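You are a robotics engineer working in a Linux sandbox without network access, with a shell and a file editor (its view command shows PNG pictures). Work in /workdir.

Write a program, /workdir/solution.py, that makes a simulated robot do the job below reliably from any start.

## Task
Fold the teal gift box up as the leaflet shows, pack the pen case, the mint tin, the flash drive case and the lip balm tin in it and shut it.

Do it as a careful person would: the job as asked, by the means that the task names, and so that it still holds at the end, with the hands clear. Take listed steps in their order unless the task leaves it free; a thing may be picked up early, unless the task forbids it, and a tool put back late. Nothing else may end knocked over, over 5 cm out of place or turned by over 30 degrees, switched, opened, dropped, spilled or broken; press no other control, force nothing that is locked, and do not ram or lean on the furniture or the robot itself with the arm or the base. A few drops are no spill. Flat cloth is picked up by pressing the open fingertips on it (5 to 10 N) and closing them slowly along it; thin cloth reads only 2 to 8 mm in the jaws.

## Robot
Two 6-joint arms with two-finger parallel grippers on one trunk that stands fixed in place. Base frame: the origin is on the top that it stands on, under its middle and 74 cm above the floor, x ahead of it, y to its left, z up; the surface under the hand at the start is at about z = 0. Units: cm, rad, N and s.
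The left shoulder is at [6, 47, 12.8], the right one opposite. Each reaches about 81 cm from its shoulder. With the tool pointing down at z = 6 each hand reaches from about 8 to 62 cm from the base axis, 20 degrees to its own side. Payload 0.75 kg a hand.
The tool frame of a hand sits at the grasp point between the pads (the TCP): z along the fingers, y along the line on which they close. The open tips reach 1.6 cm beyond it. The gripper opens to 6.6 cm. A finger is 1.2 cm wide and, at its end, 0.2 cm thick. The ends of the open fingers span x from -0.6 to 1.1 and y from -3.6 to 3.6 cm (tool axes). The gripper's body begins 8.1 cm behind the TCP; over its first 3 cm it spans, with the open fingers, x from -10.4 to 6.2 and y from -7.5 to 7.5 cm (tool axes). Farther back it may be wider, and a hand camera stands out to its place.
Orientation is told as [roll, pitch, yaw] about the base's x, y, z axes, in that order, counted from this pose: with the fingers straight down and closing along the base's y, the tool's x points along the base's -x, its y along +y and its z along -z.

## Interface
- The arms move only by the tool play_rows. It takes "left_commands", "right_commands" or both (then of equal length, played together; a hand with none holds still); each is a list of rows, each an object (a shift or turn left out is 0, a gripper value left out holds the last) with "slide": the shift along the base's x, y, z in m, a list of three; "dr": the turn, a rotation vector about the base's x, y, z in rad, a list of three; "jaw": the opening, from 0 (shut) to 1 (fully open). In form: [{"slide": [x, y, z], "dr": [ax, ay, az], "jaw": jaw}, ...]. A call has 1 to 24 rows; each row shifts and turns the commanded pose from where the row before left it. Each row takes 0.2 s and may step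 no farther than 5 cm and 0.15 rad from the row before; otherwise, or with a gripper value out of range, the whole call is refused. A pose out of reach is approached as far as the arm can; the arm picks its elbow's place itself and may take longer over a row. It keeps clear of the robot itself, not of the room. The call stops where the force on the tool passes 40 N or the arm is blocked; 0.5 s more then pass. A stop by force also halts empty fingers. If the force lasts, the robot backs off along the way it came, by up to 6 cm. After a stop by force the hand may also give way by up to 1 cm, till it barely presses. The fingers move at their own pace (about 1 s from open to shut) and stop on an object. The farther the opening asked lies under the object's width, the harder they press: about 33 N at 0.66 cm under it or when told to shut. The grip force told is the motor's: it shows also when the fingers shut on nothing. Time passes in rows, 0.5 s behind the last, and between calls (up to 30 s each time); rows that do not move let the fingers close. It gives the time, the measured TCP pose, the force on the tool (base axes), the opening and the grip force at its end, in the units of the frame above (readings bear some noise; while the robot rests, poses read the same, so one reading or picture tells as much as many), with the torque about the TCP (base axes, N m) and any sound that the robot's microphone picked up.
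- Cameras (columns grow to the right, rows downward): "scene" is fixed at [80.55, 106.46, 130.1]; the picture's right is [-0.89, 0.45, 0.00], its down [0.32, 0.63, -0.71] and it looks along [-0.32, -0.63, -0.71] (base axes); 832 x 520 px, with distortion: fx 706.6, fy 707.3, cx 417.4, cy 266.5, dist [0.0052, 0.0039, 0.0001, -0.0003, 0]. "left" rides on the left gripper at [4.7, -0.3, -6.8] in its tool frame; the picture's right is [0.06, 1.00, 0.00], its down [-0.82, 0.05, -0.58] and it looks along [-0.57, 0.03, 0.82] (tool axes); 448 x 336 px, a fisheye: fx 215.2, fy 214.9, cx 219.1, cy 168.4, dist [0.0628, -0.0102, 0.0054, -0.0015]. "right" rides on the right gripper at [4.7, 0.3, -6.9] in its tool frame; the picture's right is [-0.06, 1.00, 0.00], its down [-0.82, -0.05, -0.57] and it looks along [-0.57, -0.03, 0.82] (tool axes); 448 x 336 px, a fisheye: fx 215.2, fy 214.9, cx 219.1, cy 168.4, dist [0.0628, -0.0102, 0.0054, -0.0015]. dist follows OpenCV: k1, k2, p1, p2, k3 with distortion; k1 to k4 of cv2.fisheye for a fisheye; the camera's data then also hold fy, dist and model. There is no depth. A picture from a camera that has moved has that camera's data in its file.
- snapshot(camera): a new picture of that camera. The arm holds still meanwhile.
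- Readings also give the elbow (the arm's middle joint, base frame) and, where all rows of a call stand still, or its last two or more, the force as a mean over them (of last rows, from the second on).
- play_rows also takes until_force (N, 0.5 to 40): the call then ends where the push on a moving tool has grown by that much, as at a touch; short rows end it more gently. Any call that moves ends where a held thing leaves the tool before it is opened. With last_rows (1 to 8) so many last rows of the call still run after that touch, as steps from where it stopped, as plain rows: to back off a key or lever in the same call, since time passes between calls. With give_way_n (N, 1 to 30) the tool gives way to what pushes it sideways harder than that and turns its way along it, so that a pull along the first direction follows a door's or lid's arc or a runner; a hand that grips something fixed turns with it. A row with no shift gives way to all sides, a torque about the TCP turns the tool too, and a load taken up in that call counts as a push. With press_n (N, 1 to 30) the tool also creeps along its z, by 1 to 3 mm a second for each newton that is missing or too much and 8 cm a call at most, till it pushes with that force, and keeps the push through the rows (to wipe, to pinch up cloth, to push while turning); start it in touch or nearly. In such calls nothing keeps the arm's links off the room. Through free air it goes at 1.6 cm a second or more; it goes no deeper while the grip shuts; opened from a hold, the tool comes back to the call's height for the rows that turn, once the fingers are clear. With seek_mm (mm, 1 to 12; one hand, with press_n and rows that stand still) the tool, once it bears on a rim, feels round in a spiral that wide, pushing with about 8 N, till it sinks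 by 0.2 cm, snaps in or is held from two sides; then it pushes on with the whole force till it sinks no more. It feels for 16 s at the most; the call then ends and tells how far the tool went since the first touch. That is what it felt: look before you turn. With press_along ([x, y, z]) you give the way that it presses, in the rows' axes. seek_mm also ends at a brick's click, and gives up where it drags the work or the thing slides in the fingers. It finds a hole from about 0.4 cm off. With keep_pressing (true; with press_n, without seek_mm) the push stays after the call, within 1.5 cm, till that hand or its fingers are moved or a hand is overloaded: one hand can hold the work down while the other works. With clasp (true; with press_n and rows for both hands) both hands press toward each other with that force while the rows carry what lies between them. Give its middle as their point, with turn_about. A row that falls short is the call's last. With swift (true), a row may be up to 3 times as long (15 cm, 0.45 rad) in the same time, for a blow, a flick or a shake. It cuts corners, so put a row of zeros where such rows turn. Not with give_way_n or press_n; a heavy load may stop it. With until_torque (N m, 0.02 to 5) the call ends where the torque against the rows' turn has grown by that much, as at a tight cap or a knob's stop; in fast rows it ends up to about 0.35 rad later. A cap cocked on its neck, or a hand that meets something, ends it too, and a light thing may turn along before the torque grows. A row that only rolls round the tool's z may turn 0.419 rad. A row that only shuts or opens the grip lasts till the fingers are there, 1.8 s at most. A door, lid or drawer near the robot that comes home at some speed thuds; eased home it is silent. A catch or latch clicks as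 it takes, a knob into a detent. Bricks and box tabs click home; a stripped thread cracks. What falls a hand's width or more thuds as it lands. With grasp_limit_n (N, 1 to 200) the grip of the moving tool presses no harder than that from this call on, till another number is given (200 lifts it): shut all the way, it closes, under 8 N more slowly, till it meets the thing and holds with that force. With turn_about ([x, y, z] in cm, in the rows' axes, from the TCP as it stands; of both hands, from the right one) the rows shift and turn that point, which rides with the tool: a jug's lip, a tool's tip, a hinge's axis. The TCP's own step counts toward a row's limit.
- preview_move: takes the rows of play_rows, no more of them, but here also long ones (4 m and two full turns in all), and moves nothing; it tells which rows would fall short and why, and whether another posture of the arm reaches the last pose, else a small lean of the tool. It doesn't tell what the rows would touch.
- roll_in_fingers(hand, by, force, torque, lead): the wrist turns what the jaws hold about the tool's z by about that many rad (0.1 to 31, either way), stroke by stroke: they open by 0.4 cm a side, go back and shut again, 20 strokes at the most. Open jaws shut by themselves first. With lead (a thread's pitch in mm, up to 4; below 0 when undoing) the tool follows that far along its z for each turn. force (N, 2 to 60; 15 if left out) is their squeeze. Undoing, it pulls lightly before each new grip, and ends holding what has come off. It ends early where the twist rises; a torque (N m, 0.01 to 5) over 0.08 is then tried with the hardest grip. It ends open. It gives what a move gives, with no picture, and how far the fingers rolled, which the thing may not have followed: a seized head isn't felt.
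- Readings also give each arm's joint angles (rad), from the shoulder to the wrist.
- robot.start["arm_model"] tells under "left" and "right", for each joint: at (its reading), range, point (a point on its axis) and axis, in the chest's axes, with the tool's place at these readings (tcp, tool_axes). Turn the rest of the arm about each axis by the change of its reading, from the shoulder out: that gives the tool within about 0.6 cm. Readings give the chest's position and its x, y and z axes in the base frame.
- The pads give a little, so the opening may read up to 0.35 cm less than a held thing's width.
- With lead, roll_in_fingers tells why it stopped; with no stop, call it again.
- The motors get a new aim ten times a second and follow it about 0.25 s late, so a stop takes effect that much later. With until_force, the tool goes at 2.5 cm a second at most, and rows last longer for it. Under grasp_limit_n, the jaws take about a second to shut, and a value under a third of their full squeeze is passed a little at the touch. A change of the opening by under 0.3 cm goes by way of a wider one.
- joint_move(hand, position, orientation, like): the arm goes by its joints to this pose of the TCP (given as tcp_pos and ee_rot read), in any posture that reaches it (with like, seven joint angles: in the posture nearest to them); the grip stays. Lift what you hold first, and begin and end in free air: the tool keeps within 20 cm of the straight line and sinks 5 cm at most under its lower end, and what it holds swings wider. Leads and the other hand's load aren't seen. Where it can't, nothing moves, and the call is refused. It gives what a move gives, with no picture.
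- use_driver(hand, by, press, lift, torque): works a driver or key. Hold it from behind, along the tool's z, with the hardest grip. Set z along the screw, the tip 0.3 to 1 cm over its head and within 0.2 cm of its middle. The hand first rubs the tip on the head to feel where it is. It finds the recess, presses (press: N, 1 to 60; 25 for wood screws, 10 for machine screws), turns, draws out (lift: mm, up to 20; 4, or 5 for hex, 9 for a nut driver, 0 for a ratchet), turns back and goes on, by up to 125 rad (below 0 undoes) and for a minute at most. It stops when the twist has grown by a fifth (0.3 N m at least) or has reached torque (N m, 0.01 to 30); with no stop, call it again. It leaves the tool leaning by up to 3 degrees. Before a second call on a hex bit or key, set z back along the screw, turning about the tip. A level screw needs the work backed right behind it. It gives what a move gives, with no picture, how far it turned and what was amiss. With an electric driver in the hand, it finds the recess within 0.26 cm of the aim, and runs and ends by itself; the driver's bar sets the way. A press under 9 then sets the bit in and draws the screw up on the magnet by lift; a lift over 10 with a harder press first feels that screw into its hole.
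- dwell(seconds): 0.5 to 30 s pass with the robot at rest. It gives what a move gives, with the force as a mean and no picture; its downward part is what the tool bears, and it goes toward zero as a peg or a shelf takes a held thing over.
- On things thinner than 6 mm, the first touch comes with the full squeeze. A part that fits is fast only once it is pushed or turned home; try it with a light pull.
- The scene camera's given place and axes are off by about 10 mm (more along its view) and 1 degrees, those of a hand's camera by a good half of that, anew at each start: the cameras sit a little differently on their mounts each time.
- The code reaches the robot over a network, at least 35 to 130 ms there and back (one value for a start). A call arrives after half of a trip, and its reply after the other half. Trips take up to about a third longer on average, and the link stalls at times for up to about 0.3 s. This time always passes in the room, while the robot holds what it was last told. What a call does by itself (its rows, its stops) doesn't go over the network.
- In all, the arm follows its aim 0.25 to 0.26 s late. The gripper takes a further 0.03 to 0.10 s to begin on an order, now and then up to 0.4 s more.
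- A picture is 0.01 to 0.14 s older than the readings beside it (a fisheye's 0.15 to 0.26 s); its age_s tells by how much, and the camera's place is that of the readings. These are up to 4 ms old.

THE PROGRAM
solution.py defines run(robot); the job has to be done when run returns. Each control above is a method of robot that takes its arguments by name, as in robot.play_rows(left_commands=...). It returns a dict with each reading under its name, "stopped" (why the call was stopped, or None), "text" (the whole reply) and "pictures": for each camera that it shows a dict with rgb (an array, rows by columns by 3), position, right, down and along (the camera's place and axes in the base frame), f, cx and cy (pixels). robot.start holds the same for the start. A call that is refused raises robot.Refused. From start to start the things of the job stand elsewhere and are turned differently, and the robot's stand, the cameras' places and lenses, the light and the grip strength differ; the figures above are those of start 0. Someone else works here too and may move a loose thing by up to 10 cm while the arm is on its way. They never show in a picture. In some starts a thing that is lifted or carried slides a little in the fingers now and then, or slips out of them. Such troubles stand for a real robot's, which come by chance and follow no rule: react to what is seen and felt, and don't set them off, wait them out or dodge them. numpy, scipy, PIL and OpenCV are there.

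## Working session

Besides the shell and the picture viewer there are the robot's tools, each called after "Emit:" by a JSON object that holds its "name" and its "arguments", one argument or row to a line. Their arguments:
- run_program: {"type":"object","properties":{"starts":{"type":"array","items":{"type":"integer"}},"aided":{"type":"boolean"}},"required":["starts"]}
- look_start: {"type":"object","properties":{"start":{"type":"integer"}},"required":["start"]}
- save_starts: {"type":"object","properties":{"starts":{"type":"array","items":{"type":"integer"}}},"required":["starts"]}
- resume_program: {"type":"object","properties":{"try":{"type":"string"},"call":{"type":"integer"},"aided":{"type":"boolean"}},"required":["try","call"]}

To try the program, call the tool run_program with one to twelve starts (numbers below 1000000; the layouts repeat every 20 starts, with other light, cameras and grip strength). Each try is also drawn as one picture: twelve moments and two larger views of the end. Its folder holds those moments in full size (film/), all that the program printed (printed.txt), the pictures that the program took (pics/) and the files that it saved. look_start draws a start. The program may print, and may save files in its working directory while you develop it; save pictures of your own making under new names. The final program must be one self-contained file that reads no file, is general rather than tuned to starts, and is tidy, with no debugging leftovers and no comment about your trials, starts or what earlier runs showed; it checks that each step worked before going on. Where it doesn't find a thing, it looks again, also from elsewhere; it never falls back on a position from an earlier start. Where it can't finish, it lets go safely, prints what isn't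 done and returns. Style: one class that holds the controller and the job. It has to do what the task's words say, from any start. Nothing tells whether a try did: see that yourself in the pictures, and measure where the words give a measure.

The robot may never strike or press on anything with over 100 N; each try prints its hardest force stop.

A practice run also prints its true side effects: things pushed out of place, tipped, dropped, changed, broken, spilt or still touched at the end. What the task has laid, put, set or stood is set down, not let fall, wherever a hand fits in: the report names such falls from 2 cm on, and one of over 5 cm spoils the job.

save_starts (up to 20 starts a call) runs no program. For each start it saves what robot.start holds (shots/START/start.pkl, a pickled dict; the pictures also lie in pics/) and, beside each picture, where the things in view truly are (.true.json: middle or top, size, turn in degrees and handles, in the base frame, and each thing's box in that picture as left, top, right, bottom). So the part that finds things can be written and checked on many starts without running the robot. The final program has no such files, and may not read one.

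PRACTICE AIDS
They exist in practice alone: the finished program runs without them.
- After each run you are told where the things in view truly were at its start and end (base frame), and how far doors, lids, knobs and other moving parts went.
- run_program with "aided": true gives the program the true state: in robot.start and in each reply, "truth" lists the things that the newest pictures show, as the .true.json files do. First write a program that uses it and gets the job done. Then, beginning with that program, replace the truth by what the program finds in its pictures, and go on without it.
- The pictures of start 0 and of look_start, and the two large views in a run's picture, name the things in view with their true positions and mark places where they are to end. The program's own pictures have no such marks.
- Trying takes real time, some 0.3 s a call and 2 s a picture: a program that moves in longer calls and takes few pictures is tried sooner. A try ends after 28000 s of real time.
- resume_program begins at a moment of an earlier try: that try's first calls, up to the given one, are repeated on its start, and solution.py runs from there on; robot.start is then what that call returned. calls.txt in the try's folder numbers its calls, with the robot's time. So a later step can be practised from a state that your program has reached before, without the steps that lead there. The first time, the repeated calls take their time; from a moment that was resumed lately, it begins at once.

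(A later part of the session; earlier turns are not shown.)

```bash
cd /workdir; ls; wc -l src/*.py; cat src/a_head.py
```

```text
L
__pycache__
boxm.py
cam.py
crop.py
ctl.py
dev.py
harness.py
kin.py
mont.py
off.py
ops.py
pics
runs
shots
solution.py
src
start0
t1.py
t10.py
t2.py
t3.py
t4.py
t5.py
t6.py
t7.py
t8.py
t9.py
v
viz.py
  376 src/a_head.py
  343 src/b_ctl.py
  208 src/c_job.py
  233 src/d_job.py
 1160 total
"""Fold the teal gift box, pack the four items in it and shut it.

Work is planned in the box's frame: u runs toward the front wall, v to its left,
z up, in cm; angles are in degrees unless they are joint angles.
"""
import re
from types import SimpleNamespace

import cv2
import numpy as np
from scipy.optimize import least_squares
from scipy.spatial.transform import Rotation

X, Y, Z = np.eye(3)
DOWN = np.diag([-1.0, 1.0, -1.0])  # tool axes at zero roll, pitch and yaw

# Arm: the joints that move, and how they yield to gravity, friction and load.
JOINTS = [0, 1, 3, 4, 5, 6]
STIFFNESS = np.array([150, 300, 300, 40, 70, 20.0])  # N m / rad
FRICTION = np.radians([0.16, 0.42, 0.35, 0.13, 0.22, 0.15])
LOAD_FRICTION = np.radians([0, 0.078, 0, 0, 0, 0])  # per N m of gravity
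SAG = np.radians([0, 0.165, 0.085, 0.7, 0.2, 0])  # per N m of gravity
# Unknown errors of an arm: joint offsets, base shift, base tilt, tool tilt, flex.
ARM_SIGMA = np.r_[np.radians([1.2, 1.5, 1.5, 4, 2, 4]), 0.7, 0.7, 0.3,
                  np.radians([0.3, 0.3, 0.35, 0.35, 0.1, 0.15])]
JAW = 6.6  # the widest opening
TIP = np.array([0.35, 0.0, 1.6])  # between the fingertips, tool axes
# Points on the gripper's body: its bar and the housings of its two cameras.
BODY = np.array([(x, y, z) for z in (-8.1, -11.1) for x, y in (
    [(x, y) for x in (-2, 2) for y in (-7.5, -5, 5, 7.5)]
    + [(x, y) for x in (-10.4, -8, -5, 6.2) for y in (-2.4, 2.4)])] + [(6.2, 0, -6.3), (3.5, 0, -5.3)])

# The blank. Panel: parent, point on its hinge, hinge axis, outline when flat.
CARD = 0.3


def mirror(outline):
    return [(u, -v) for u, v in outline][::-1]


def both(half):
    return half + mirror(half)


PANELS = {
    "base": (None, (0, 0), (1, 0), both([(7.15, 9.65), (-7.15, 9.65)])),
    "front": ("base", (7.15, 0), (0, -1), both([(11.85, 9.65), (7.15, 9.65)])),
    "top": ("front", (11.85, 0), (0, -1), both([(12.5, 9.3), (11.85, 9.3)])),
    "inner": ("top", (12.5, 0), (0, -1), both(
        [(16.95, 3.65), (17.25, 3.8), (17.25, 6.9), (16.95, 7.05), (16.95, 9.0), (12.5, 9.25)])),
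    "back": ("base", (-7.15, 0), (0, 1), both([(-7.15, 9.65), (-11.9, 9.65)])),
    "lid": ("back", (-11.9, 0), (0, 1), both([(-11.9, 9.25), (-25.2, 9.25)])),
    "flap": ("lid", (-25.2, 0), (0, 1), both([(-25.2, 8.6), (-29.0, 7.5)])),
}
for _s, _n, _m in ((1, "+", list), (-1, "-", mirror)):
    PANELS["side" + _n] = ("base", (0, 9.65 * _s), (_s, 0), _m(
        [(6.85, 9.65), (6.85, 14.35), (-6.95, 14.35), (-6.95, 9.65)]))
    PANELS["front ear" + _n] = ("side" + _n, (6.85, 0), (0, -1), _m(
        [(12.75, 9.95), (12.75, 13.1), (10.8, 14.15), (6.85, 14.15), (6.85, 9.95)]))
    PANELS["back ear" + _n] = ("side" + _n, (-6.95, 0), (0, 1), _m(
        [(-6.95, 9.95), (-6.95, 14.15), (-10.3, 14.15), (-12.25, 13.3), (-12.25, 9.95)]))
    PANELS["wing" + _n] = ("lid", (0, 9.25 * _s), (_s, 0), _m(
        [(-12.3, 9.25), (-12.8, 10.2), (-14.2, 11.6), (-16.5, 12.9), (-22.9, 12.9), (-24.3, 9.25)]))
NAMES = list(PANELS)
SLOT = [(6.15, 3.55), (6.15, 7.15), (6.7, 7.15), (6.7, 3.55)]


class Trouble(Exception):
    """A step could not be done."""


# ---------------------------------------------------------------- geometry

def turn(vector):
    return cv2.Rodrigues(np.array(vector, float))[0]


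def about(axis, degrees):
    return turn(axis * np.radians(degrees))


def turn_of(matrix):
    return Rotation.from_matrix(matrix).as_rotvec()


def heading(degrees):
    return about(Z, degrees)[:, 0]


def leaning(toward, tilt, spin=0, aside=0):
    """Tool axes with the hand leaning to a heading; at no spin the -y finger is the lower."""
    return about(Z, toward + 90) @ about(X, tilt) @ about(Y, aside) @ about(Z, spin) @ DOWN


def forward(arm, q):
    """Tool place, axes, Jacobian and gravity torques at joint angles q."""
    R, t, axes, points = np.eye(3), np.zeros(3), np.zeros((6, 3)), np.zeros((6, 3))
    for i in range(6):
        axes[i], points[i] = R @ arm.axes[i], R @ arm.points[i] + t
        R = R @ turn(arm.axes[i] * (q[i] - arm.at[i]))
        t = points[i] - R @ arm.points[i]
    p, R = R @ arm.tcp + t, R @ arm.tool
    J = np.vstack([np.cross(axes, p - points).T, axes.T])
    weight = np.zeros(6)
    for mass, centre, n in ((0.8, points[1:3].mean(0), 2), (0.6, points[[2, 4]].mean(0), 3),
                            (0.3, points[4], 4), (0.9, points[4] + 9 * R[:, 2], 6)):
        d = centre - points[:n]
        weight[:n] += 0.098 * mass * (d[:, 0] * axes[:n, 1] - d[:, 1] * axes[:n, 0])
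    return p, R, J, weight


def actual(arm, q, error):
    """Where the tool truly is when the joints read q."""
    flex = np.r_[0, error[13:15], 0, 0, 0] * forward(arm, q)[3]
    p, R, J, _ = forward(arm, q + error[:6] + flex)
    base, tilt = turn([*error[9:11], 0]), turn([*error[11:13], 0])
    p = base @ (p - arm.points[1]) + arm.points[1] + error[6:9]
    return p + base @ R @ (TIP - tilt @ TIP), base @ R @ tilt, J


def inverse(model, p, R, q):
    """Joint angles near q that bring a model's tool to a pose, and the miss in cm."""
    q = np.array(q, float)
    for _ in range(60):
        at, axes, J = model(q)[:3]
        miss = np.r_[p - at, 20 * turn_of(R @ axes.T)]
        if np.linalg.norm(miss) < 2e-3:
            break
        J = np.vstack([J[:3], 20 * J[3:]])
        step = J.T @ np.linalg.solve(J @ J.T + 0.3 * np.eye(6), miss)
        q += step * min(1, 0.4 / abs(step).max())
    return q, np.linalg.norm(miss)


def panel_frames(angles):
    """Each panel's turn and shift from the flat blank, in the box's frame."""
    frames = {"base": (np.eye(3), np.zeros(3))}
    for name in NAMES[1:]:
        parent, point, axis, _ = PANELS[name]
        R, p = about(np.array([*axis, 0.0]), angles[name]), np.array([*point, CARD / 2])
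        above, shift = frames[parent]
        frames[name] = (above @ R, above @ (p - R @ p) + shift)
    return frames


def within(outline, points):
    a = np.array(outline, float)
    b, x, y = np.roll(a, -1, 0), points[:, :1], points[:, 1:2]
    crossing = (b[:, 0] - a[:, 0]) * (y - a[:, 1]) / (b[:, 1] - a[:, 1] + 1e-12) + a[:, 0]
    return (((a[:, 1] > y) != (b[:, 1] > y)) & (x < crossing)).sum(1) % 2 == 1


def first_panel(frames, eye, points):
    """How far along the rays from the eye through the points card is met (1 is the point)."""
    best = np.full(len(points), np.inf)
    for name, (R, t) in frames.items():
        start, ray = (eye - t) @ R, (points - eye) @ R
        s = (CARD / 2 - start[2]) / (ray[:, 2] + 1e-12)
        hit = (s > 0) & (s < best) & within(PANELS[name][3], start + s[:, None] * ray)
        best[hit] = s[hit]
    return best


def edge_samples():
    """Points along every panel's outline: place, outward way, panel, whether on a cut edge."""
    rows = []
    for index, name in enumerate(NAMES):
        for ring in [PANELS[name][3]] + ([SLOT, mirror(SLOT)] if name == "base" else []):
            for a, b in zip(np.array(ring, float), np.roll(ring, -1, 0)):
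                length = np.linalg.norm(b - a)
                count = int(length / 0.4) if length > 0.9 else 0
                rows += [[*(a + (b - a) * (k + 0.5) / count), CARD / 2,
                          (b - a)[1] / length, (a - b)[0] / length, 0, index] for k in range(count)]
    rows = np.array(rows)
    place, out, panel = rows[:, :3], rows[:, 3:6], rows[:, 6].astype(int)
    joined = sum(within(PANELS[n][3], place + 0.1 * out) & (panel != i) for i, n in enumerate(NAMES))
    return place, out, panel, joined == 0


def edge_places(frames):
    R, shift = (np.array([frames[n][k] for n in NAMES])[EDGE_PANEL] for k in (0, 1))
    return np.einsum("nij,nj->ni", R, EDGE) + shift


def carried_by(name, hinge):
    return name is not None and (name == hinge or carried_by(PANELS[name][0], hinge))


EDGE, EDGE_OUT, EDGE_PANEL, EDGE_CUT = edge_samples()
CARRIES = np.array([[carried_by(name, hinge) for hinge in NAMES] for name in NAMES])


# ---------------------------------------------------------------- pictures

def camera_axes(camera):
    return np.array([camera["right"], camera["down"], camera["along"]], float)


def carried(camera, R, shift):
    """The camera after its frame is turned and shifted."""
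    right, down, along = camera_axes(camera) @ R.T
    return dict(camera, position=R @ camera["position"] + shift, right=right, down=down, along=along)


def project(camera, points):
    q, k = (points - np.array(camera["position"])) @ camera_axes(camera).T, camera["dist"]
    if camera["model"] == "fisheye":
        r = np.hypot(q[..., 0], q[..., 1]) + 1e-9
        a = np.arctan2(r, q[..., 2])
        scale = a * np.polyval([k[3], k[2], k[1], k[0], 1], np.minimum(a * a, 3)) / r
    else:
        depth = np.maximum(q[..., 2], 1e-3)
        r2 = np.minimum((q[..., 0] ** 2 + q[..., 1] ** 2) / depth ** 2, 2)
        scale = (1 + r2 * (k[0] + r2 * k[1])) / depth
    return q[..., :2] * scale[..., None] * [camera["f"], camera["fy"]] + [camera["cx"], camera["cy"]]


def sample(image, pixels):
    """Image values at any array of pixel places; zero outside the image."""
    flat = np.clip(pixels.reshape(-1, 2), -9, 9999).astype(np.float32)
    padded = np.pad(flat, ((0, 1024 - len(flat) % 1024), (0, 0))).reshape(-1, 1024, 2)
    values = cv2.remap(image, padded, None, cv2.INTER_LINEAR, borderValue=0)
    return values.reshape(-1, *image.shape[2:])[:len(flat)].reshape(pixels.shape[:-1] + image.shape[2:])


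def across(camera, points, along, outward):
    """Pixels of points on edges, and the unit pixel ways across those edges, pointing outward."""
    pixels = project(camera, points)
    way = (project(camera, points + 0.02 * along) - pixels)[:, ::-1] * [1, -1]
    way *= np.sign((way * (project(camera, points + 0.02 * outward) - pixels)).sum(1))[:, None]
    return pixels, way / (np.linalg.norm(way, axis=1)[:, None] + 1e-12)


def colour_maps(rgb):
    """Teal strength, teal purity, and where the view is free of the robot's black parts."""
    image = cv2.GaussianBlur(rgb.astype(np.float32), (0, 0), 0.6)
    strength = image[..., 1:].mean(2) - image[..., 0]
    purity = strength / (image.mean(2) + 25)
    dark = ((image.max(2) < 0.45 * np.percentile(image.max(2), 90)) & (purity < 0.25)).astype(np.uint8)
    solid = cv2.dilate(cv2.morphologyEx(dark, cv2.MORPH_OPEN, np.ones((8, 8))), np.ones((5, 5)))
    return strength, purity, (1 - solid).astype(np.float32)


def finger_edges(opening):
    """Points on the fingers' outlines as the hand's camera sees them, in tool axes."""
    front, back = np.array([0.836, opening / 2 + 0.317, 1.6]), np.array([-0.136, opening / 2, 1.6])
    lines = ((front, np.array([0.2, 0.417, -1]), np.linspace(0.3, 2.5, 10), [1, 0, 0.3]),
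             (back, np.array([-0.37, 0.104, -1]), np.linspace(0.3, 5, 12), [0, -1, 0]),
             (back, 0.972 * X, np.linspace(0.2, 0.8, 5), [0, -1, 0]))
    rows = np.array([np.array([start + t * way, way, out]) * [1, side, 1]
                     for side in (-1, 1) for start, way, ts, out in lines for t in ts])
    return rows[:, 0], rows[:, 1], rows[:, 2]


def mount_from_fingers(camera, opening):
    """The hand camera's true place in tool axes, from where it shows the fingers."""
    def nudged(x):
        R = turn(x[3:])
        return carried(camera, R, camera["position"] - R @ camera["position"] + x[:3])

    value = camera["rgb"].astype(np.float32).max(2)
    points, along, outward = finger_edges(opening)
    soft, way = np.log(cv2.GaussianBlur(value, (0, 0), 1.5) + 20), across(camera, points, along, outward)[1]
    x = np.zeros(6)
    for span, step, gap in ((2.4, 0.2, 4), (0.2, 0.05, 2)):
        line = np.arange(-span, span + 0.01, step)
        shifts = np.stack(np.meshgrid(line, line, line), -1).reshape(-1, 3) + x[:3]
        pixels = project(camera, points - shifts[:, None])
        contrast = sample(soft, pixels + gap * way) - sample(soft, pixels - gap * way)
        x[:3] = shifts[np.minimum(contrast, 0.8).mean(1).argmax()]
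    sharp = cv2.GaussianBlur(value, (0, 0), 0.6)
    for reach in (6, 4, 3):
        pixels, way = across(nudged(x), points, along, outward)
        steps = np.arange(-reach, reach + 0.01, 0.25)
        profile = sample(sharp, pixels[:, None] + way[:, None] * steps[:, None])
        rise = profile[:, 4:] - profile[:, :-4]
        target, seen = (pixels * way).sum(1) + steps[2:-2][rise.argmax(1)], rise.max(1) > 12
        fit = least_squares(
            lambda y: np.r_[55 * y[3:], ((project(nudged(y), points) * way).sum(1) - target)[seen]],
            x, loss="soft_l1", f_scale=0.5)
        x = fit.x
    return nudged(x), np.mean(abs(fit.fun[3:]) < 1) * seen.mean() if seen.any() else 0


def visible_edges(camera, angles):
    """Where teal should end in a picture: points, pixels, ways across, and sample numbers."""
    frames = panel_frames(angles)
    R = np.array([frames[n][0] for n in NAMES])[EDGE_PANEL]
    middle = edge_places(frames)
    out, normal, eye = np.einsum("nij,nj->ni", R, EDGE_OUT), R[:, :, 2], camera["position"]
    sight = middle - eye
    distance = np.linalg.norm(sight, axis=1)
    sight /= distance[:, None]
    along, facing = np.cross(normal, out), (normal * sight).sum(1)
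    beyond = np.cross(along, sight)
    beyond *= (np.sign((beyond * out).sum(1)) / np.linalg.norm(beyond, axis=1))[:, None]
    points = middle + CARD / 2 * np.where(EDGE_CUT[:, None], -np.sign(facing)[:, None] * normal, beyond)
    strip = EDGE_CUT & (-(out * sight).sum(1) * CARD * camera["f"] / distance > 1.5)
    ahead = first_panel(frames, eye, points + 0.25 * beyond)
    clear = (np.isinf(ahead) | (strip & (ahead > 1 - 0.5 / distance)) | (EDGE_PANEL == 0) & EDGE_CUT
             & (ahead > 1 - 0.5 / distance)) & (first_panel(frames, eye, points) > 1 - 0.5 / distance)
    pixels, way = across(camera, points, along, beyond)
    size = np.array(camera["rgb"].shape[1::-1])
    keep = np.nonzero(clear & (abs(facing) > 0.08) & ((pixels > 4) & (pixels < size - 5)).all(1))[0]
    return points[keep], pixels[keep], way[keep], keep, frames


def teal_ends(maps, pixels, way, reach):
    """How far along each way the teal really ends, and whether it was found within reach."""
    steps = np.arange(-reach - 2, reach + 2.01, 0.5)
    line = pixels[:, None] + way[:, None] * steps[:, None]
    strength, purity, free = (sample(m, line) for m in maps)
    drop = strength[:, 3:-5] - strength[:, 5:-3]
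    ends = (purity[:, :-8] > 0.25) & (purity[:, 6:-2] < 0.7 * purity[:, :-8]) & (free[:, 8:] > 0.9)
    score = np.where(ends, drop, 0) * np.exp(-0.5 * (steps[4:-4] / reach) ** 2)
    rows, best = np.arange(len(pixels)), score.argmax(1)
    found = (score[rows, best] > 4) & (best > 0) & (best < drop.shape[1] - 1)
    a, b, c = (drop[rows, np.clip(best + k, 0, drop.shape[1] - 1)] for k in (-1, 0, 1))
    fine = np.clip(0.5 * (a - c) / np.minimum(a - 2 * b + c, -1e-6), -1, 1)
    return steps[4:-4][best] + 0.5 * fine, found


def fit_box(camera, pivot, angles, prior):
    """Fit the camera's pose (shift, turn about the pivot) and the hinges' angles to a picture.

    Gives the change of those values, their covariance, and for each panel how many of its
    edge points were in view and how many of those matched.
    """
    maps, information = colour_maps(camera["rgb"]), np.linalg.inv(prior)
    x, covariance = np.zeros(len(prior)), prior
    for reach in (32, 22, 15, 10, 6, 4, 3, 2.5):
        R = turn(x[3:6])
        view = carried(camera, R, pivot - R @ pivot + x[:3])
        bent = {name: angles[name] + change for name, change in zip(NAMES, x[6:])}
        points, pixels, way, index, frames = visible_edges(view, bent)
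        slope = np.stack([((project(view, points + 0.01 * e) - pixels) * way).sum(1) for e in np.eye(3)], 1) * 100
        J = np.hstack([-slope, -np.cross(points - pivot - x[:3], slope), np.zeros((len(points), len(NAMES)))])
        for k, name in enumerate(NAMES[1:], 1):
            (axes, shift), (_, point, axis, _) = frames[name], PANELS[name]
            swing = np.cross(axes @ [*axis, 0], points - axes @ [*point, CARD / 2] - shift)
            J[:, 6 + k] = np.radians((swing * slope).sum(1)) * CARRIES[EDGE_PANEL[index], k]
        offset, found = teal_ends(maps, pixels, way, reach)
        step, noise = np.zeros(len(x)), max(reach / 3, 1.0)
        for _ in range(4):
            weight = found / (1 + (2 * (offset - J @ step) / noise) ** 2) / noise ** 2
            covariance = np.linalg.inv(J.T @ (J * weight[:, None]) + information)
            step = covariance @ (J.T @ (weight * offset) - information @ x)
        x = x + step
    in_view = (sample(maps[2], pixels + 2 * way) > 0.9) & (sample(maps[2], pixels - 2 * way) > 0.9)
    matched = found & (abs(offset - J @ step) < 1.2)
    counts = [np.bincount(EDGE_PANEL[index][m], minlength=len(NAMES)) for m in (in_view | matched, matched)]
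    return x, covariance, counts[0], counts[1]


def search_box(camera, angles, guess, spans):
    """The box's place and heading near a guess that best explain the teal in a picture."""
    _, purity, free = colour_maps(camera["rgb"])
    evidence = cv2.GaussianBlur(np.where(purity > 0.25, 1, -free).astype(np.float32), (0, 0), 1.5)
    frames = panel_frames(angles)
    card = np.array([frames[NAMES[k]][0] @ p + frames[NAMES[k]][1]
                     for p, k in zip((EDGE - 0.9 * EDGE_OUT)[::7], EDGE_PANEL[::7])])
    around = np.array([frames[NAMES[k]][0] @ p + frames[NAMES[k]][1]
                       for p, k in zip((EDGE + 1.5 * EDGE_OUT)[::4], EDGE_PANEL[::4])])
    eye = (camera["position"] - [*guess[:2], 0]) @ about(Z, guess[2])
    around = around[np.isinf(first_panel(frames, eye, around))]
    points, sign = np.vstack([card, around]), np.r_[np.ones(len(card)), -np.ones(len(around))]
    best = (-np.inf, guess)
    for (span, sweep), step, swing in ((spans, 2, 8), ((2, 8), 0.5, 2)):
        line, (x, y, yaw) = np.arange(-span, span + 0.01, step), best[1]
        places = np.stack(np.meshgrid(x + line, y + line, 0), -1).reshape(-1, 1, 3)
        for h in yaw + np.arange(-sweep, sweep + 0.01, swing):
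            score = sample(evidence, project(camera, places + points @ about(Z, h).T)) @ sign / len(sign)
            if score.max() > best[0]:
                best = (score.max(), np.array([*places[score.argmax(), 0, :2], h]))
    return best
```

```bash
cd /workdir; cat src/b_ctl.py
```

```text
class BoxPacker:
    """Holds the two-arm controller, what is known of the box, and the job."""

    def __init__(self, robot):
        self.robot, self.reading = robot, robot.start
        self.arms = {hand: self.new_arm(hand, k) for k, hand in enumerate(("left", "right"))}
        # One filter holds the box's place and heading, then the errors of both arms.
        self.state = np.zeros(3 + 2 * len(ARM_SIGMA))
        self.covariance = np.diag(np.r_[2, 2, 3, ARM_SIGMA, ARM_SIGMA] ** 2)
        self.angles = dict.fromkeys(NAMES, 0.0)
        self.doubt = dict.fromkeys(NAMES, 0.2)
        self.near, self.far = "right", "left"
        for hand in self.arms:
            self.read(hand)
            self.arms[hand].command = self.read_pose(hand)
            self.hold_here(hand)

    # ------------------------------------------------------------ arms

    def new_arm(self, hand, number):
        model, chest = self.reading["arm_model"][hand], np.array([0, 0, 12.8])
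        axes = np.array(model["axis"], float)[JOINTS]
        left, _, right = np.linalg.svd(np.array(model["tool_axes"]).T)
        first = 3 + number * len(ARM_SIGMA)
        return SimpleNamespace(
            at=np.array(model["at"])[JOINTS], axes=axes / np.linalg.norm(axes, axis=1)[:, None],
            points=np.array(model["point"])[JOINTS] + chest, tcp=np.array(model["tcp"]) + chest,
            tool=left @ right, limits=np.array(model["range"])[JOINTS], mount=None,
            errors=slice(first, first + len(ARM_SIGMA)), drift=np.zeros(6), trim=np.zeros(3))

    def call(self, control, **arguments):
        reply = getattr(self.robot, control)(**arguments)
        if control != "snapshot":
            self.reading = reply
            for hand in self.arms:
                self.read(hand)
        return reply

    def read_pose(self, hand):
        turned = Rotation.from_euler("xyz", self.reading[hand + "_ee_rot"]).as_matrix()
        return np.array(self.reading[hand + "_tcp_pos"], float), turned @ DOWN

    def read(self, hand):
        arm = self.arms[hand]
        rough = np.array(self.reading[hand + "_joint angles"])[JOINTS]
        arm.q = inverse(lambda q: forward(arm, q), *self.read_pose(hand), rough)[0]
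        arm.opening, arm.force = self.reading[hand + "_opening"], np.array(self.reading[hand + "_contact_force"])

    def hold_here(self, hand):
        """Plan on from where the arm has come to rest."""
        arm = self.arms[hand]
        arm.goal, arm.aim, arm.push, arm.trim = arm.q.copy(), arm.q.copy(), np.zeros(3), np.zeros(3)

    def box_frame(self, state=None):
        x, y, yaw = (self.state if state is None else state)[:3]
        return about(Z, yaw), np.array([x, y, 0])

    def tool_pose(self, hand, q=None, state=None):
        """The tool's true place, axes and Jacobian in the box's frame."""
        arm, (B, origin) = self.arms[hand], self.box_frame(state)
        p, R, J = actual(arm, arm.q if q is None else q, (self.state if state is None else state)[arm.errors])
        return (p - origin) @ B, B.T @ R, np.vstack([B.T @ J[:3], B.T @ J[3:]])

    def tip(self, hand, finger=0, q=None):
        """Where a fingertip (-1 or 1), or the point between them, is."""
        p, R, _ = self.tool_pose(hand, q)
        return p + R @ (TIP + finger * self.arms[hand].opening / 2 * Y)

    def posture(self, hand, p, R):
        """Joint angles for a tool pose, with the wrist unflipped; None if out of reach."""
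        arm, (B, origin) = self.arms[hand], self.box_frame()
        wrist = B @ (p - 20 * R[:, 2]) + origin - arm.points[1]
        waist, x_axis, way = np.arctan2(wrist[1], wrist[0]), B @ R[:, 0], arm.axes[0, 2]
        seed = np.array([way * waist, 0.3, 1.6, 0, 1.2, way * (waist - np.arctan2(-x_axis[1], -x_axis[0]))])
        q, miss = inverse(lambda q: self.tool_pose(hand, q), p, R, seed)
        q = (q + np.pi) % (2 * np.pi) - np.pi
        inside = (q > arm.limits[:, 0] + 0.08).all() and (q < arm.limits[:, 1] - 0.08).all()
        return q if miss < 0.05 and inside and q[2] > 0.3 and q[4] > 0.15 else None

    def clearance(self, hand, p, R):
        """How far a gripper's body stays off the table, the card, the pole and the other gripper."""
        body, (B, origin) = p + BODY @ R.T, self.box_frame()
        other, axes, _ = self.tool_pose("left" if hand == "right" else "right")
        things = np.vstack([edge_places(panel_frames(self.angles))[::3], other + BODY @ axes.T])
        around = (body @ B.T + origin)[:, :2]
        return min(body[:, 2].min(), np.linalg.norm(body[:, None] - things, axis=2).min() - 0.7,
                   np.linalg.norm(around, axis=1).min() - 4,
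                   np.linalg.norm(around - self.arms[hand].points[1, :2], axis=1).min() - 9)

    def ease(self, hand, poses):
        """How well an arm gets through tool poses (1 is at ease, under 0 strained), and its joint path."""
        arm, q, worst, path = self.arms[hand], self.posture(hand, *poses[0]), 1.0, []
        for p, R in poses if q is not None else []:
            q, miss = inverse(lambda a: self.tool_pose(hand, a), p, R, q)
            inside = min((q - arm.limits[:, 0]).min(), (arm.limits[:, 1] - q).min())
            worst = min(worst, (inside - 0.08) / 0.3, (q[2] - 0.4) / 0.6, (q[4] - 0.2) / 0.4,
                        (self.clearance(hand, p, R) - 0.7) / 1.5, 2 - 20 * miss)
            path.append(q)
        return (worst if path else -9), path

    def passes(self, hand, path):
        """Whether the robot's own preview lets an arm through a joint path."""
        arm = self.arms[hand]
        path = [*np.linspace(arm.goal, path[0], 5)[1:-1], *path]
        poses = [arm.command] + [forward(arm, q)[:2] for q in path]
        rows = [{"slide": list((p - p0) / 100), "dr": list(turn_of(R @ R0.T))}
                for (p0, R0), (p, R) in zip(poses, poses[1:])]
        text = self.robot.preview_move(**{hand + "_commands": rows})["text"]
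        if 'every row is in reach' not in text: self.note('preview', text[:200])
        return "short by" not in text

    def choose(self, hand, options, poses_of):
        """The option, out of (cost, option) pairs, whose tool poses suit the arm best."""
        rated = []
        for cost, option in options:
            ease, path = self.ease(hand, poses_of(option))
            rated.append((ease - cost, option, path))
        rated.sort(key=lambda r: -r[0])
        for ease, option, path in rated[:8]:
            if ease > -0.8 and self.passes(hand, path):
                self.note('choose', round(ease, 2), option)
                return option
        raise Trouble(f"the {hand} hand cannot reach its work")

    def play(self, plans, trim=True, **options):
        """Play rows of (joint goal, push on the world, jaw), making up for sag and friction."""
        rows, source = {hand: [] for hand in plans}, []
        for k in range(max(map(len, plans.values()))):
            steps = {}
            for hand, plan in plans.items():
                arm, (q, push, jaw) = self.arms[hand], plan[min(k, len(plan) - 1)]
                _, _, J, weight = forward(arm, q)
                arm.trim = arm.trim * np.exp(-np.linalg.norm(J[:3] @ (q - arm.goal)) / 8)
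                aim = q + J[:3].T @ (self.box_frame()[0] @ push) / 100 / STIFFNESS
                moving = abs(aim - arm.aim) > np.radians(0.06)
                arm.drift = np.where(moving, np.sign(aim - arm.aim), arm.drift)
                arm.goal, arm.push, arm.aim = q, push, np.where(moving, aim, arm.aim)
                p, R = forward(arm, aim - SAG * weight + (FRICTION + LOAD_FRICTION * abs(weight)) * arm.drift)[:2]
                steps[hand] = (p + arm.trim - arm.command[0], turn_of(R @ arm.command[1].T), jaw)
                arm.command = (p + arm.trim, R)
            parts = 1 + int(max(max(np.linalg.norm(s[0]) / 4.9, np.linalg.norm(s[1]) / 0.148) for s in steps.values()))
            source += [k] * parts
            for hand, (shift, turned, jaw) in steps.items():
                row = {"slide": list(shift / 100 / parts), "dr": list(turned / parts)}
                rows[hand] += [row if jaw is None else dict(row, jaw=min(1.0, jaw / JAW))] * parts
        pins = {hand: [(arm.goal, arm.push, None)] for hand, arm in self.arms.items() if arm.push.any()}
        for first in range(0, len(source), 24):
            part = {hand + "_commands": r[first:first + 24] for hand, r in rows.items()}
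            reply = self.call("play_rows", **part, **options)
            if self.heed(reply):
                row = re.search(r"row (\d+)", reply["text"])
                k = source[min(first + int(row[1]) - 1, len(source) - 1) if row else first]
                self.note('go on', k, {h: a.force for h, a in self.arms.items()})
                return self.play({**pins, **{h: p[min(k, len(p) - 1):] for h, p in plans.items()}}, trim, **options)
        for hand in plans:
            arm = self.arms[hand]
            if trim and not arm.push.any():
                self.correct(arm)

    def correct(self, arm):
        """Learn from a free arm's miss: a small one is friction, the rest a shifted command."""
        (p, R), (goal, axes) = forward(arm, arm.q)[:2], forward(arm, arm.goal)[:2]
        miss, turned = goal - p, turn_of(R @ axes.T)
        trim = np.clip(arm.trim + 0.8 * miss, -0.25, 0.25)
        turned *= max(0.0, 1 - 0.004 / (np.linalg.norm(turned) + 1e-9))
        arm.command = (arm.command[0] - (arm.trim + 0.8 * miss - trim), turn(turned) @ arm.command[1])
        arm.trim, arm.aim = trim, arm.q.copy()

    def heed(self, reply):
        """Work the commands out anew after a call that ended early; tells if only a hold was lost."""
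        short = [hand for hand in self.arms if hand + " hand out of reach" in reply["text"]]
        for hand in self.arms if reply["stopped"] else short:
            arm = self.arms[hand]
            sag = 0 if reply["stopped"] else SAG * forward(arm, arm.q)[3]
            arm.command = forward(arm, arm.q - sag)[:2]
            self.hold_here(hand)
        if "left the tool" in (reply["stopped"] or ""):
            return True
        if reply["stopped"] or short:
            raise Trouble(f"a move ended early ({reply['stopped'] or 'out of reach'})")
        return False

    def line(self, hand, poses, step=2.5, jaw=None):
        """Rows that go straight through tool poses (place, axes, push)."""
        arm, plan = self.arms[hand], []
        q, (p0, R0, _), push0 = arm.goal, self.tool_pose(hand, arm.goal), arm.push
        for p, R, push in poses:
            turned, push = turn_of(R @ R0.T), np.zeros(3) if push is None else np.array(push, float)
            count = 1 + int(max(np.linalg.norm(p - p0) / step, np.linalg.norm(turned) / 0.11))
            for t in np.arange(1, count + 1) / count:
                q, miss = inverse(lambda a: self.tool_pose(hand, a), p0 + t * (p - p0), turn(t * turned) @ R0, q)
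                if miss > 0.5:
                    raise Trouble(f"the {hand} hand cannot reach its place")
                plan.append((q, push0 + t * (push - push0), jaw))
            p0, R0, push0 = p, R, push
        return plan

    def trace(self, hand, tips, R=None, finger=0, push=None, step=2.5, jaw=None, trim=True):
        """Lead a fingertip (-1 or 1), or the point between them, through places."""
        tips, arm = np.atleast_2d(tips), self.arms[hand]
        R = self.tool_pose(hand, arm.goal)[1] if R is None else R
        offset = R @ (TIP + finger * (arm.opening if jaw is None else min(jaw, JAW)) / 2 * Y)
        pushes = push if np.ndim(push) == 2 else [push] * len(tips)
        self.play({hand: self.line(hand, [(t - offset, R, f) for t, f in zip(tips, pushes)], step, jaw)}, trim)

    def grip(self, hand, opening, force=200):
        """Move the jaws to an opening, with a limit to their squeeze."""
        self.heed(self.call("play_rows", **{hand + "_commands": [{"jaw": min(1.0, opening / JAW)}]}, grasp_limit_n=force))

    def touch(self, hand, at, R, finger, height):
        """Set a fingertip down gently on a surface of known height; what is felt corrects the arm."""
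        arm = self.arms[hand]
        self.trace(hand, [(*at, height + 0.9), (*at, height + 0.3)], R, finger, step=0.6, trim=False)
        for z in np.arange(height + 0.15, height - 1, -0.13):
            before = self.tip(hand, finger)[2]
            self.trace(hand, (*at, z), R, finger, trim=False)
            if before - self.tip(hand, finger)[2] < 0.05 and arm.force[2] > 4 or arm.force[2] > 11:
                break
        else:
            raise Trouble(f"the {hand} hand felt no surface")
        felt, state = self.tip(hand, finger)[2], self.state
        if felt > height + 0.55:
            raise Trouble(f"the {hand} hand met something on its way down")
        slope = np.zeros(len(state))
        for k in range(len(state))[arm.errors]:
            self.state = state + 1e-5 * np.eye(len(state))[k]
            slope[k] = (self.tip(hand, finger)[2] - felt) / 1e-5
        self.covariance[arm.errors.start + 8, arm.errors.start + 8] += 0.08 ** 2
        gain = self.covariance @ slope / (slope @ self.covariance @ slope + 0.03 ** 2)
        self.state = state + gain * (height - felt)
        self.covariance -= np.outer(gain, slope @ self.covariance)
        self.note('touch', hand, round(felt - height, 2), arm.force)
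        self.hold_here(hand)

    def rise(self, hand, height):
        """Rows that take the fingertips straight up to a height."""
        p, R, _ = self.tool_pose(hand, self.arms[hand].goal)
        return self.line(hand, [(p + max(0.0, height - (p + R @ TIP)[2]) * Z, R, None)], 3.5)

    def flight(self, hand, tip, R, jaw=None, height=11):
        """Rows that rise, cross by the joints and come down with the fingertips' middle at a place."""
        p = np.array(tip, float) - R @ TIP
        over = self.posture(hand, p + max(0.0, height - tip[2]) * Z, R)
        if over is None:
            raise Trouble(f"the {hand} hand cannot reach its place")
        plan = self.rise(hand, height)
        start = plan[-1][0]
        way = np.linalg.norm(self.tool_pose(hand, over)[0] - self.tool_pose(hand, start)[0])
        count = 1 + int(max(way / 3.5, abs(over - start).max() / 0.12))
        plan += [(start + t * (over - start), np.zeros(3), jaw) for t in np.arange(1, count + 1) / count]
        drop = max(0.0, height - tip[2])
        for left in drop * np.linspace(1, 0, 1 + int(np.ceil(drop / 1.3)))[1:] ** 1.5:
            over = inverse(lambda q: self.tool_pose(hand, q), p + left * Z, R, over)[0]
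            plan.append((over, np.zeros(3), jaw))
        return plan

    def fly(self, hand, tip, R, jaw=None, height=11):
        self.play({hand: self.flight(hand, tip, R, jaw, height)})

    def wait(self, seconds):
        self.call("dwell", seconds=seconds)

    def park(self, hand):
        """Swing a hand out to its own side by the joints; this also makes its command known."""
        arm = self.arms[hand]
        self.play({hand: self.rise(hand, 16)})
        place = np.array([30, np.sign(arm.points[1, 1]) * 44, 24])
        self.call("joint_move", hand=hand, position=place.tolist(), orientation=[0, 0, 0])
        arm.command = (place, DOWN)
        self.hold_here(hand)

    # ------------------------------------------------------------ looking

    def picture(self, hand):
        """A hand camera's picture, with the camera's true place in the box's frame."""
        self.wait(0.5)
        arm, camera = self.arms[hand], self.call("snapshot", camera=hand)["pictures"][hand]
        if arm.mount is None or arm.mount[1] < 0.8 and arm.opening > 6:
            p, R = self.read_pose(hand)
            mount = mount_from_fingers(carried(camera, R.T, -p @ R), arm.opening)
            if arm.mount is None or mount[1] > arm.mount[1]:
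                arm.mount = mount
        p, R, _ = self.tool_pose(hand)
        return carried(dict(arm.mount[0], rgb=camera["rgb"]), R, p)

    def loosen(self, shift, yaw):
        """Allow for the box having moved."""
        self.covariance[:3, :3] += np.diag([shift, shift, yaw]) ** 2

    def expect(self, name, angle, doubt):
        self.angles[name], self.doubt[name] = angle, doubt

    def match(self, hand, camera, angles, doubt):
        """Fit the box to a hand's picture; gives the filter's next values and the match's tally."""
        pivot, (_, R, _) = self.tip(hand), self.tool_pose(hand)
        H = np.zeros((6, len(self.state)))
        for k in [0, 1, 2, *range(len(self.state))[self.arms[hand].errors]]:
            p, turned, _ = self.tool_pose(hand, state=self.state + 1e-5 * np.eye(len(self.state))[k])
            H[:, k] = np.r_[p + turned @ TIP - pivot, turn_of(turned @ R.T)] / 1e-5
        covariance = self.covariance.copy()
        shifts = self.arms[hand].errors.start + np.arange(6, 9)
        covariance[shifts, shifts] += 0.07 ** 2
        spread = H @ covariance @ H.T + np.diag([0.04] * 3 + [0.005] * 3) ** 2
        prior = np.diag(np.r_[np.zeros(6), [doubt[n] for n in NAMES]] ** 2)
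        prior[:6, :6] = spread
        x, after, in_view, matched = fit_box(camera, pivot, angles, prior)
        gain = covariance @ H.T @ np.linalg.inv(spread)
        return SimpleNamespace(
            state=self.state + gain @ x[:6], covariance=covariance - gain @ (spread - after[:6, :6]) @ gain.T,
            angles={n: angles[n] + c for n, c in zip(NAMES, x[6:])},
            doubt={n: min(doubt[n], max(1.5, 2 * s)) for n, s in zip(NAMES, np.sqrt(np.diag(after))[6:])},
            astray={n for n, v, m in zip(NAMES, in_view @ CARRIES, matched @ CARRIES) if v >= 6 and m < 0.55 * v},
            score=2 * matched.sum() - in_view.sum(), tally=(matched.sum(), in_view.sum()),
            good=matched.sum() >= 30 and matched.sum() > 0.6 * in_view.sum())

    def best_match(self, hand, camera, check):
        """The match, with other angles tried for panels to check or not seen where expected."""
        found = self.match(hand, camera, self.angles, self.doubt)
        for name in NAMES:
            if name in check or self.doubt[name] > 2 and name in found.astray:
                tries = [self.match(hand, camera, {**found.angles, name: a}, {**self.doubt, name: 8})
                         for a in range(5, 100, 22)]
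                found = max(tries + [found], key=lambda t: (name not in t.astray, t.score))
        return found

    def look(self, hand, *check, slip=0.25):
        """Update the box's place, its hinges and the arm's errors from a hand's picture."""
        camera, before = self.picture(hand), self.state
        self.loosen(slip, 3 * slip)
        found = self.best_match(hand, camera, check)
        if not found.good:
            x, y, yaw = search_box(camera, self.angles, np.zeros(3), (12, 40))[1]
            B, self.state = self.box_frame()[0], before.copy()
            self.state[:3] += B @ [x, y, 0] + yaw * Z
            self.loosen(1.0, 3.0)
            found = self.best_match(hand, carried(camera, about(Z, -yaw), about(Z, -yaw) @ [-x, -y, 0]), check)
        if not found.good:
            self.state = before
            raise Trouble(f"the {hand} hand's camera does not show the box as expected")
        self.state, self.covariance = found.state, found.covariance
        self.angles, self.doubt = found.angles, found.doubt
        return found
```

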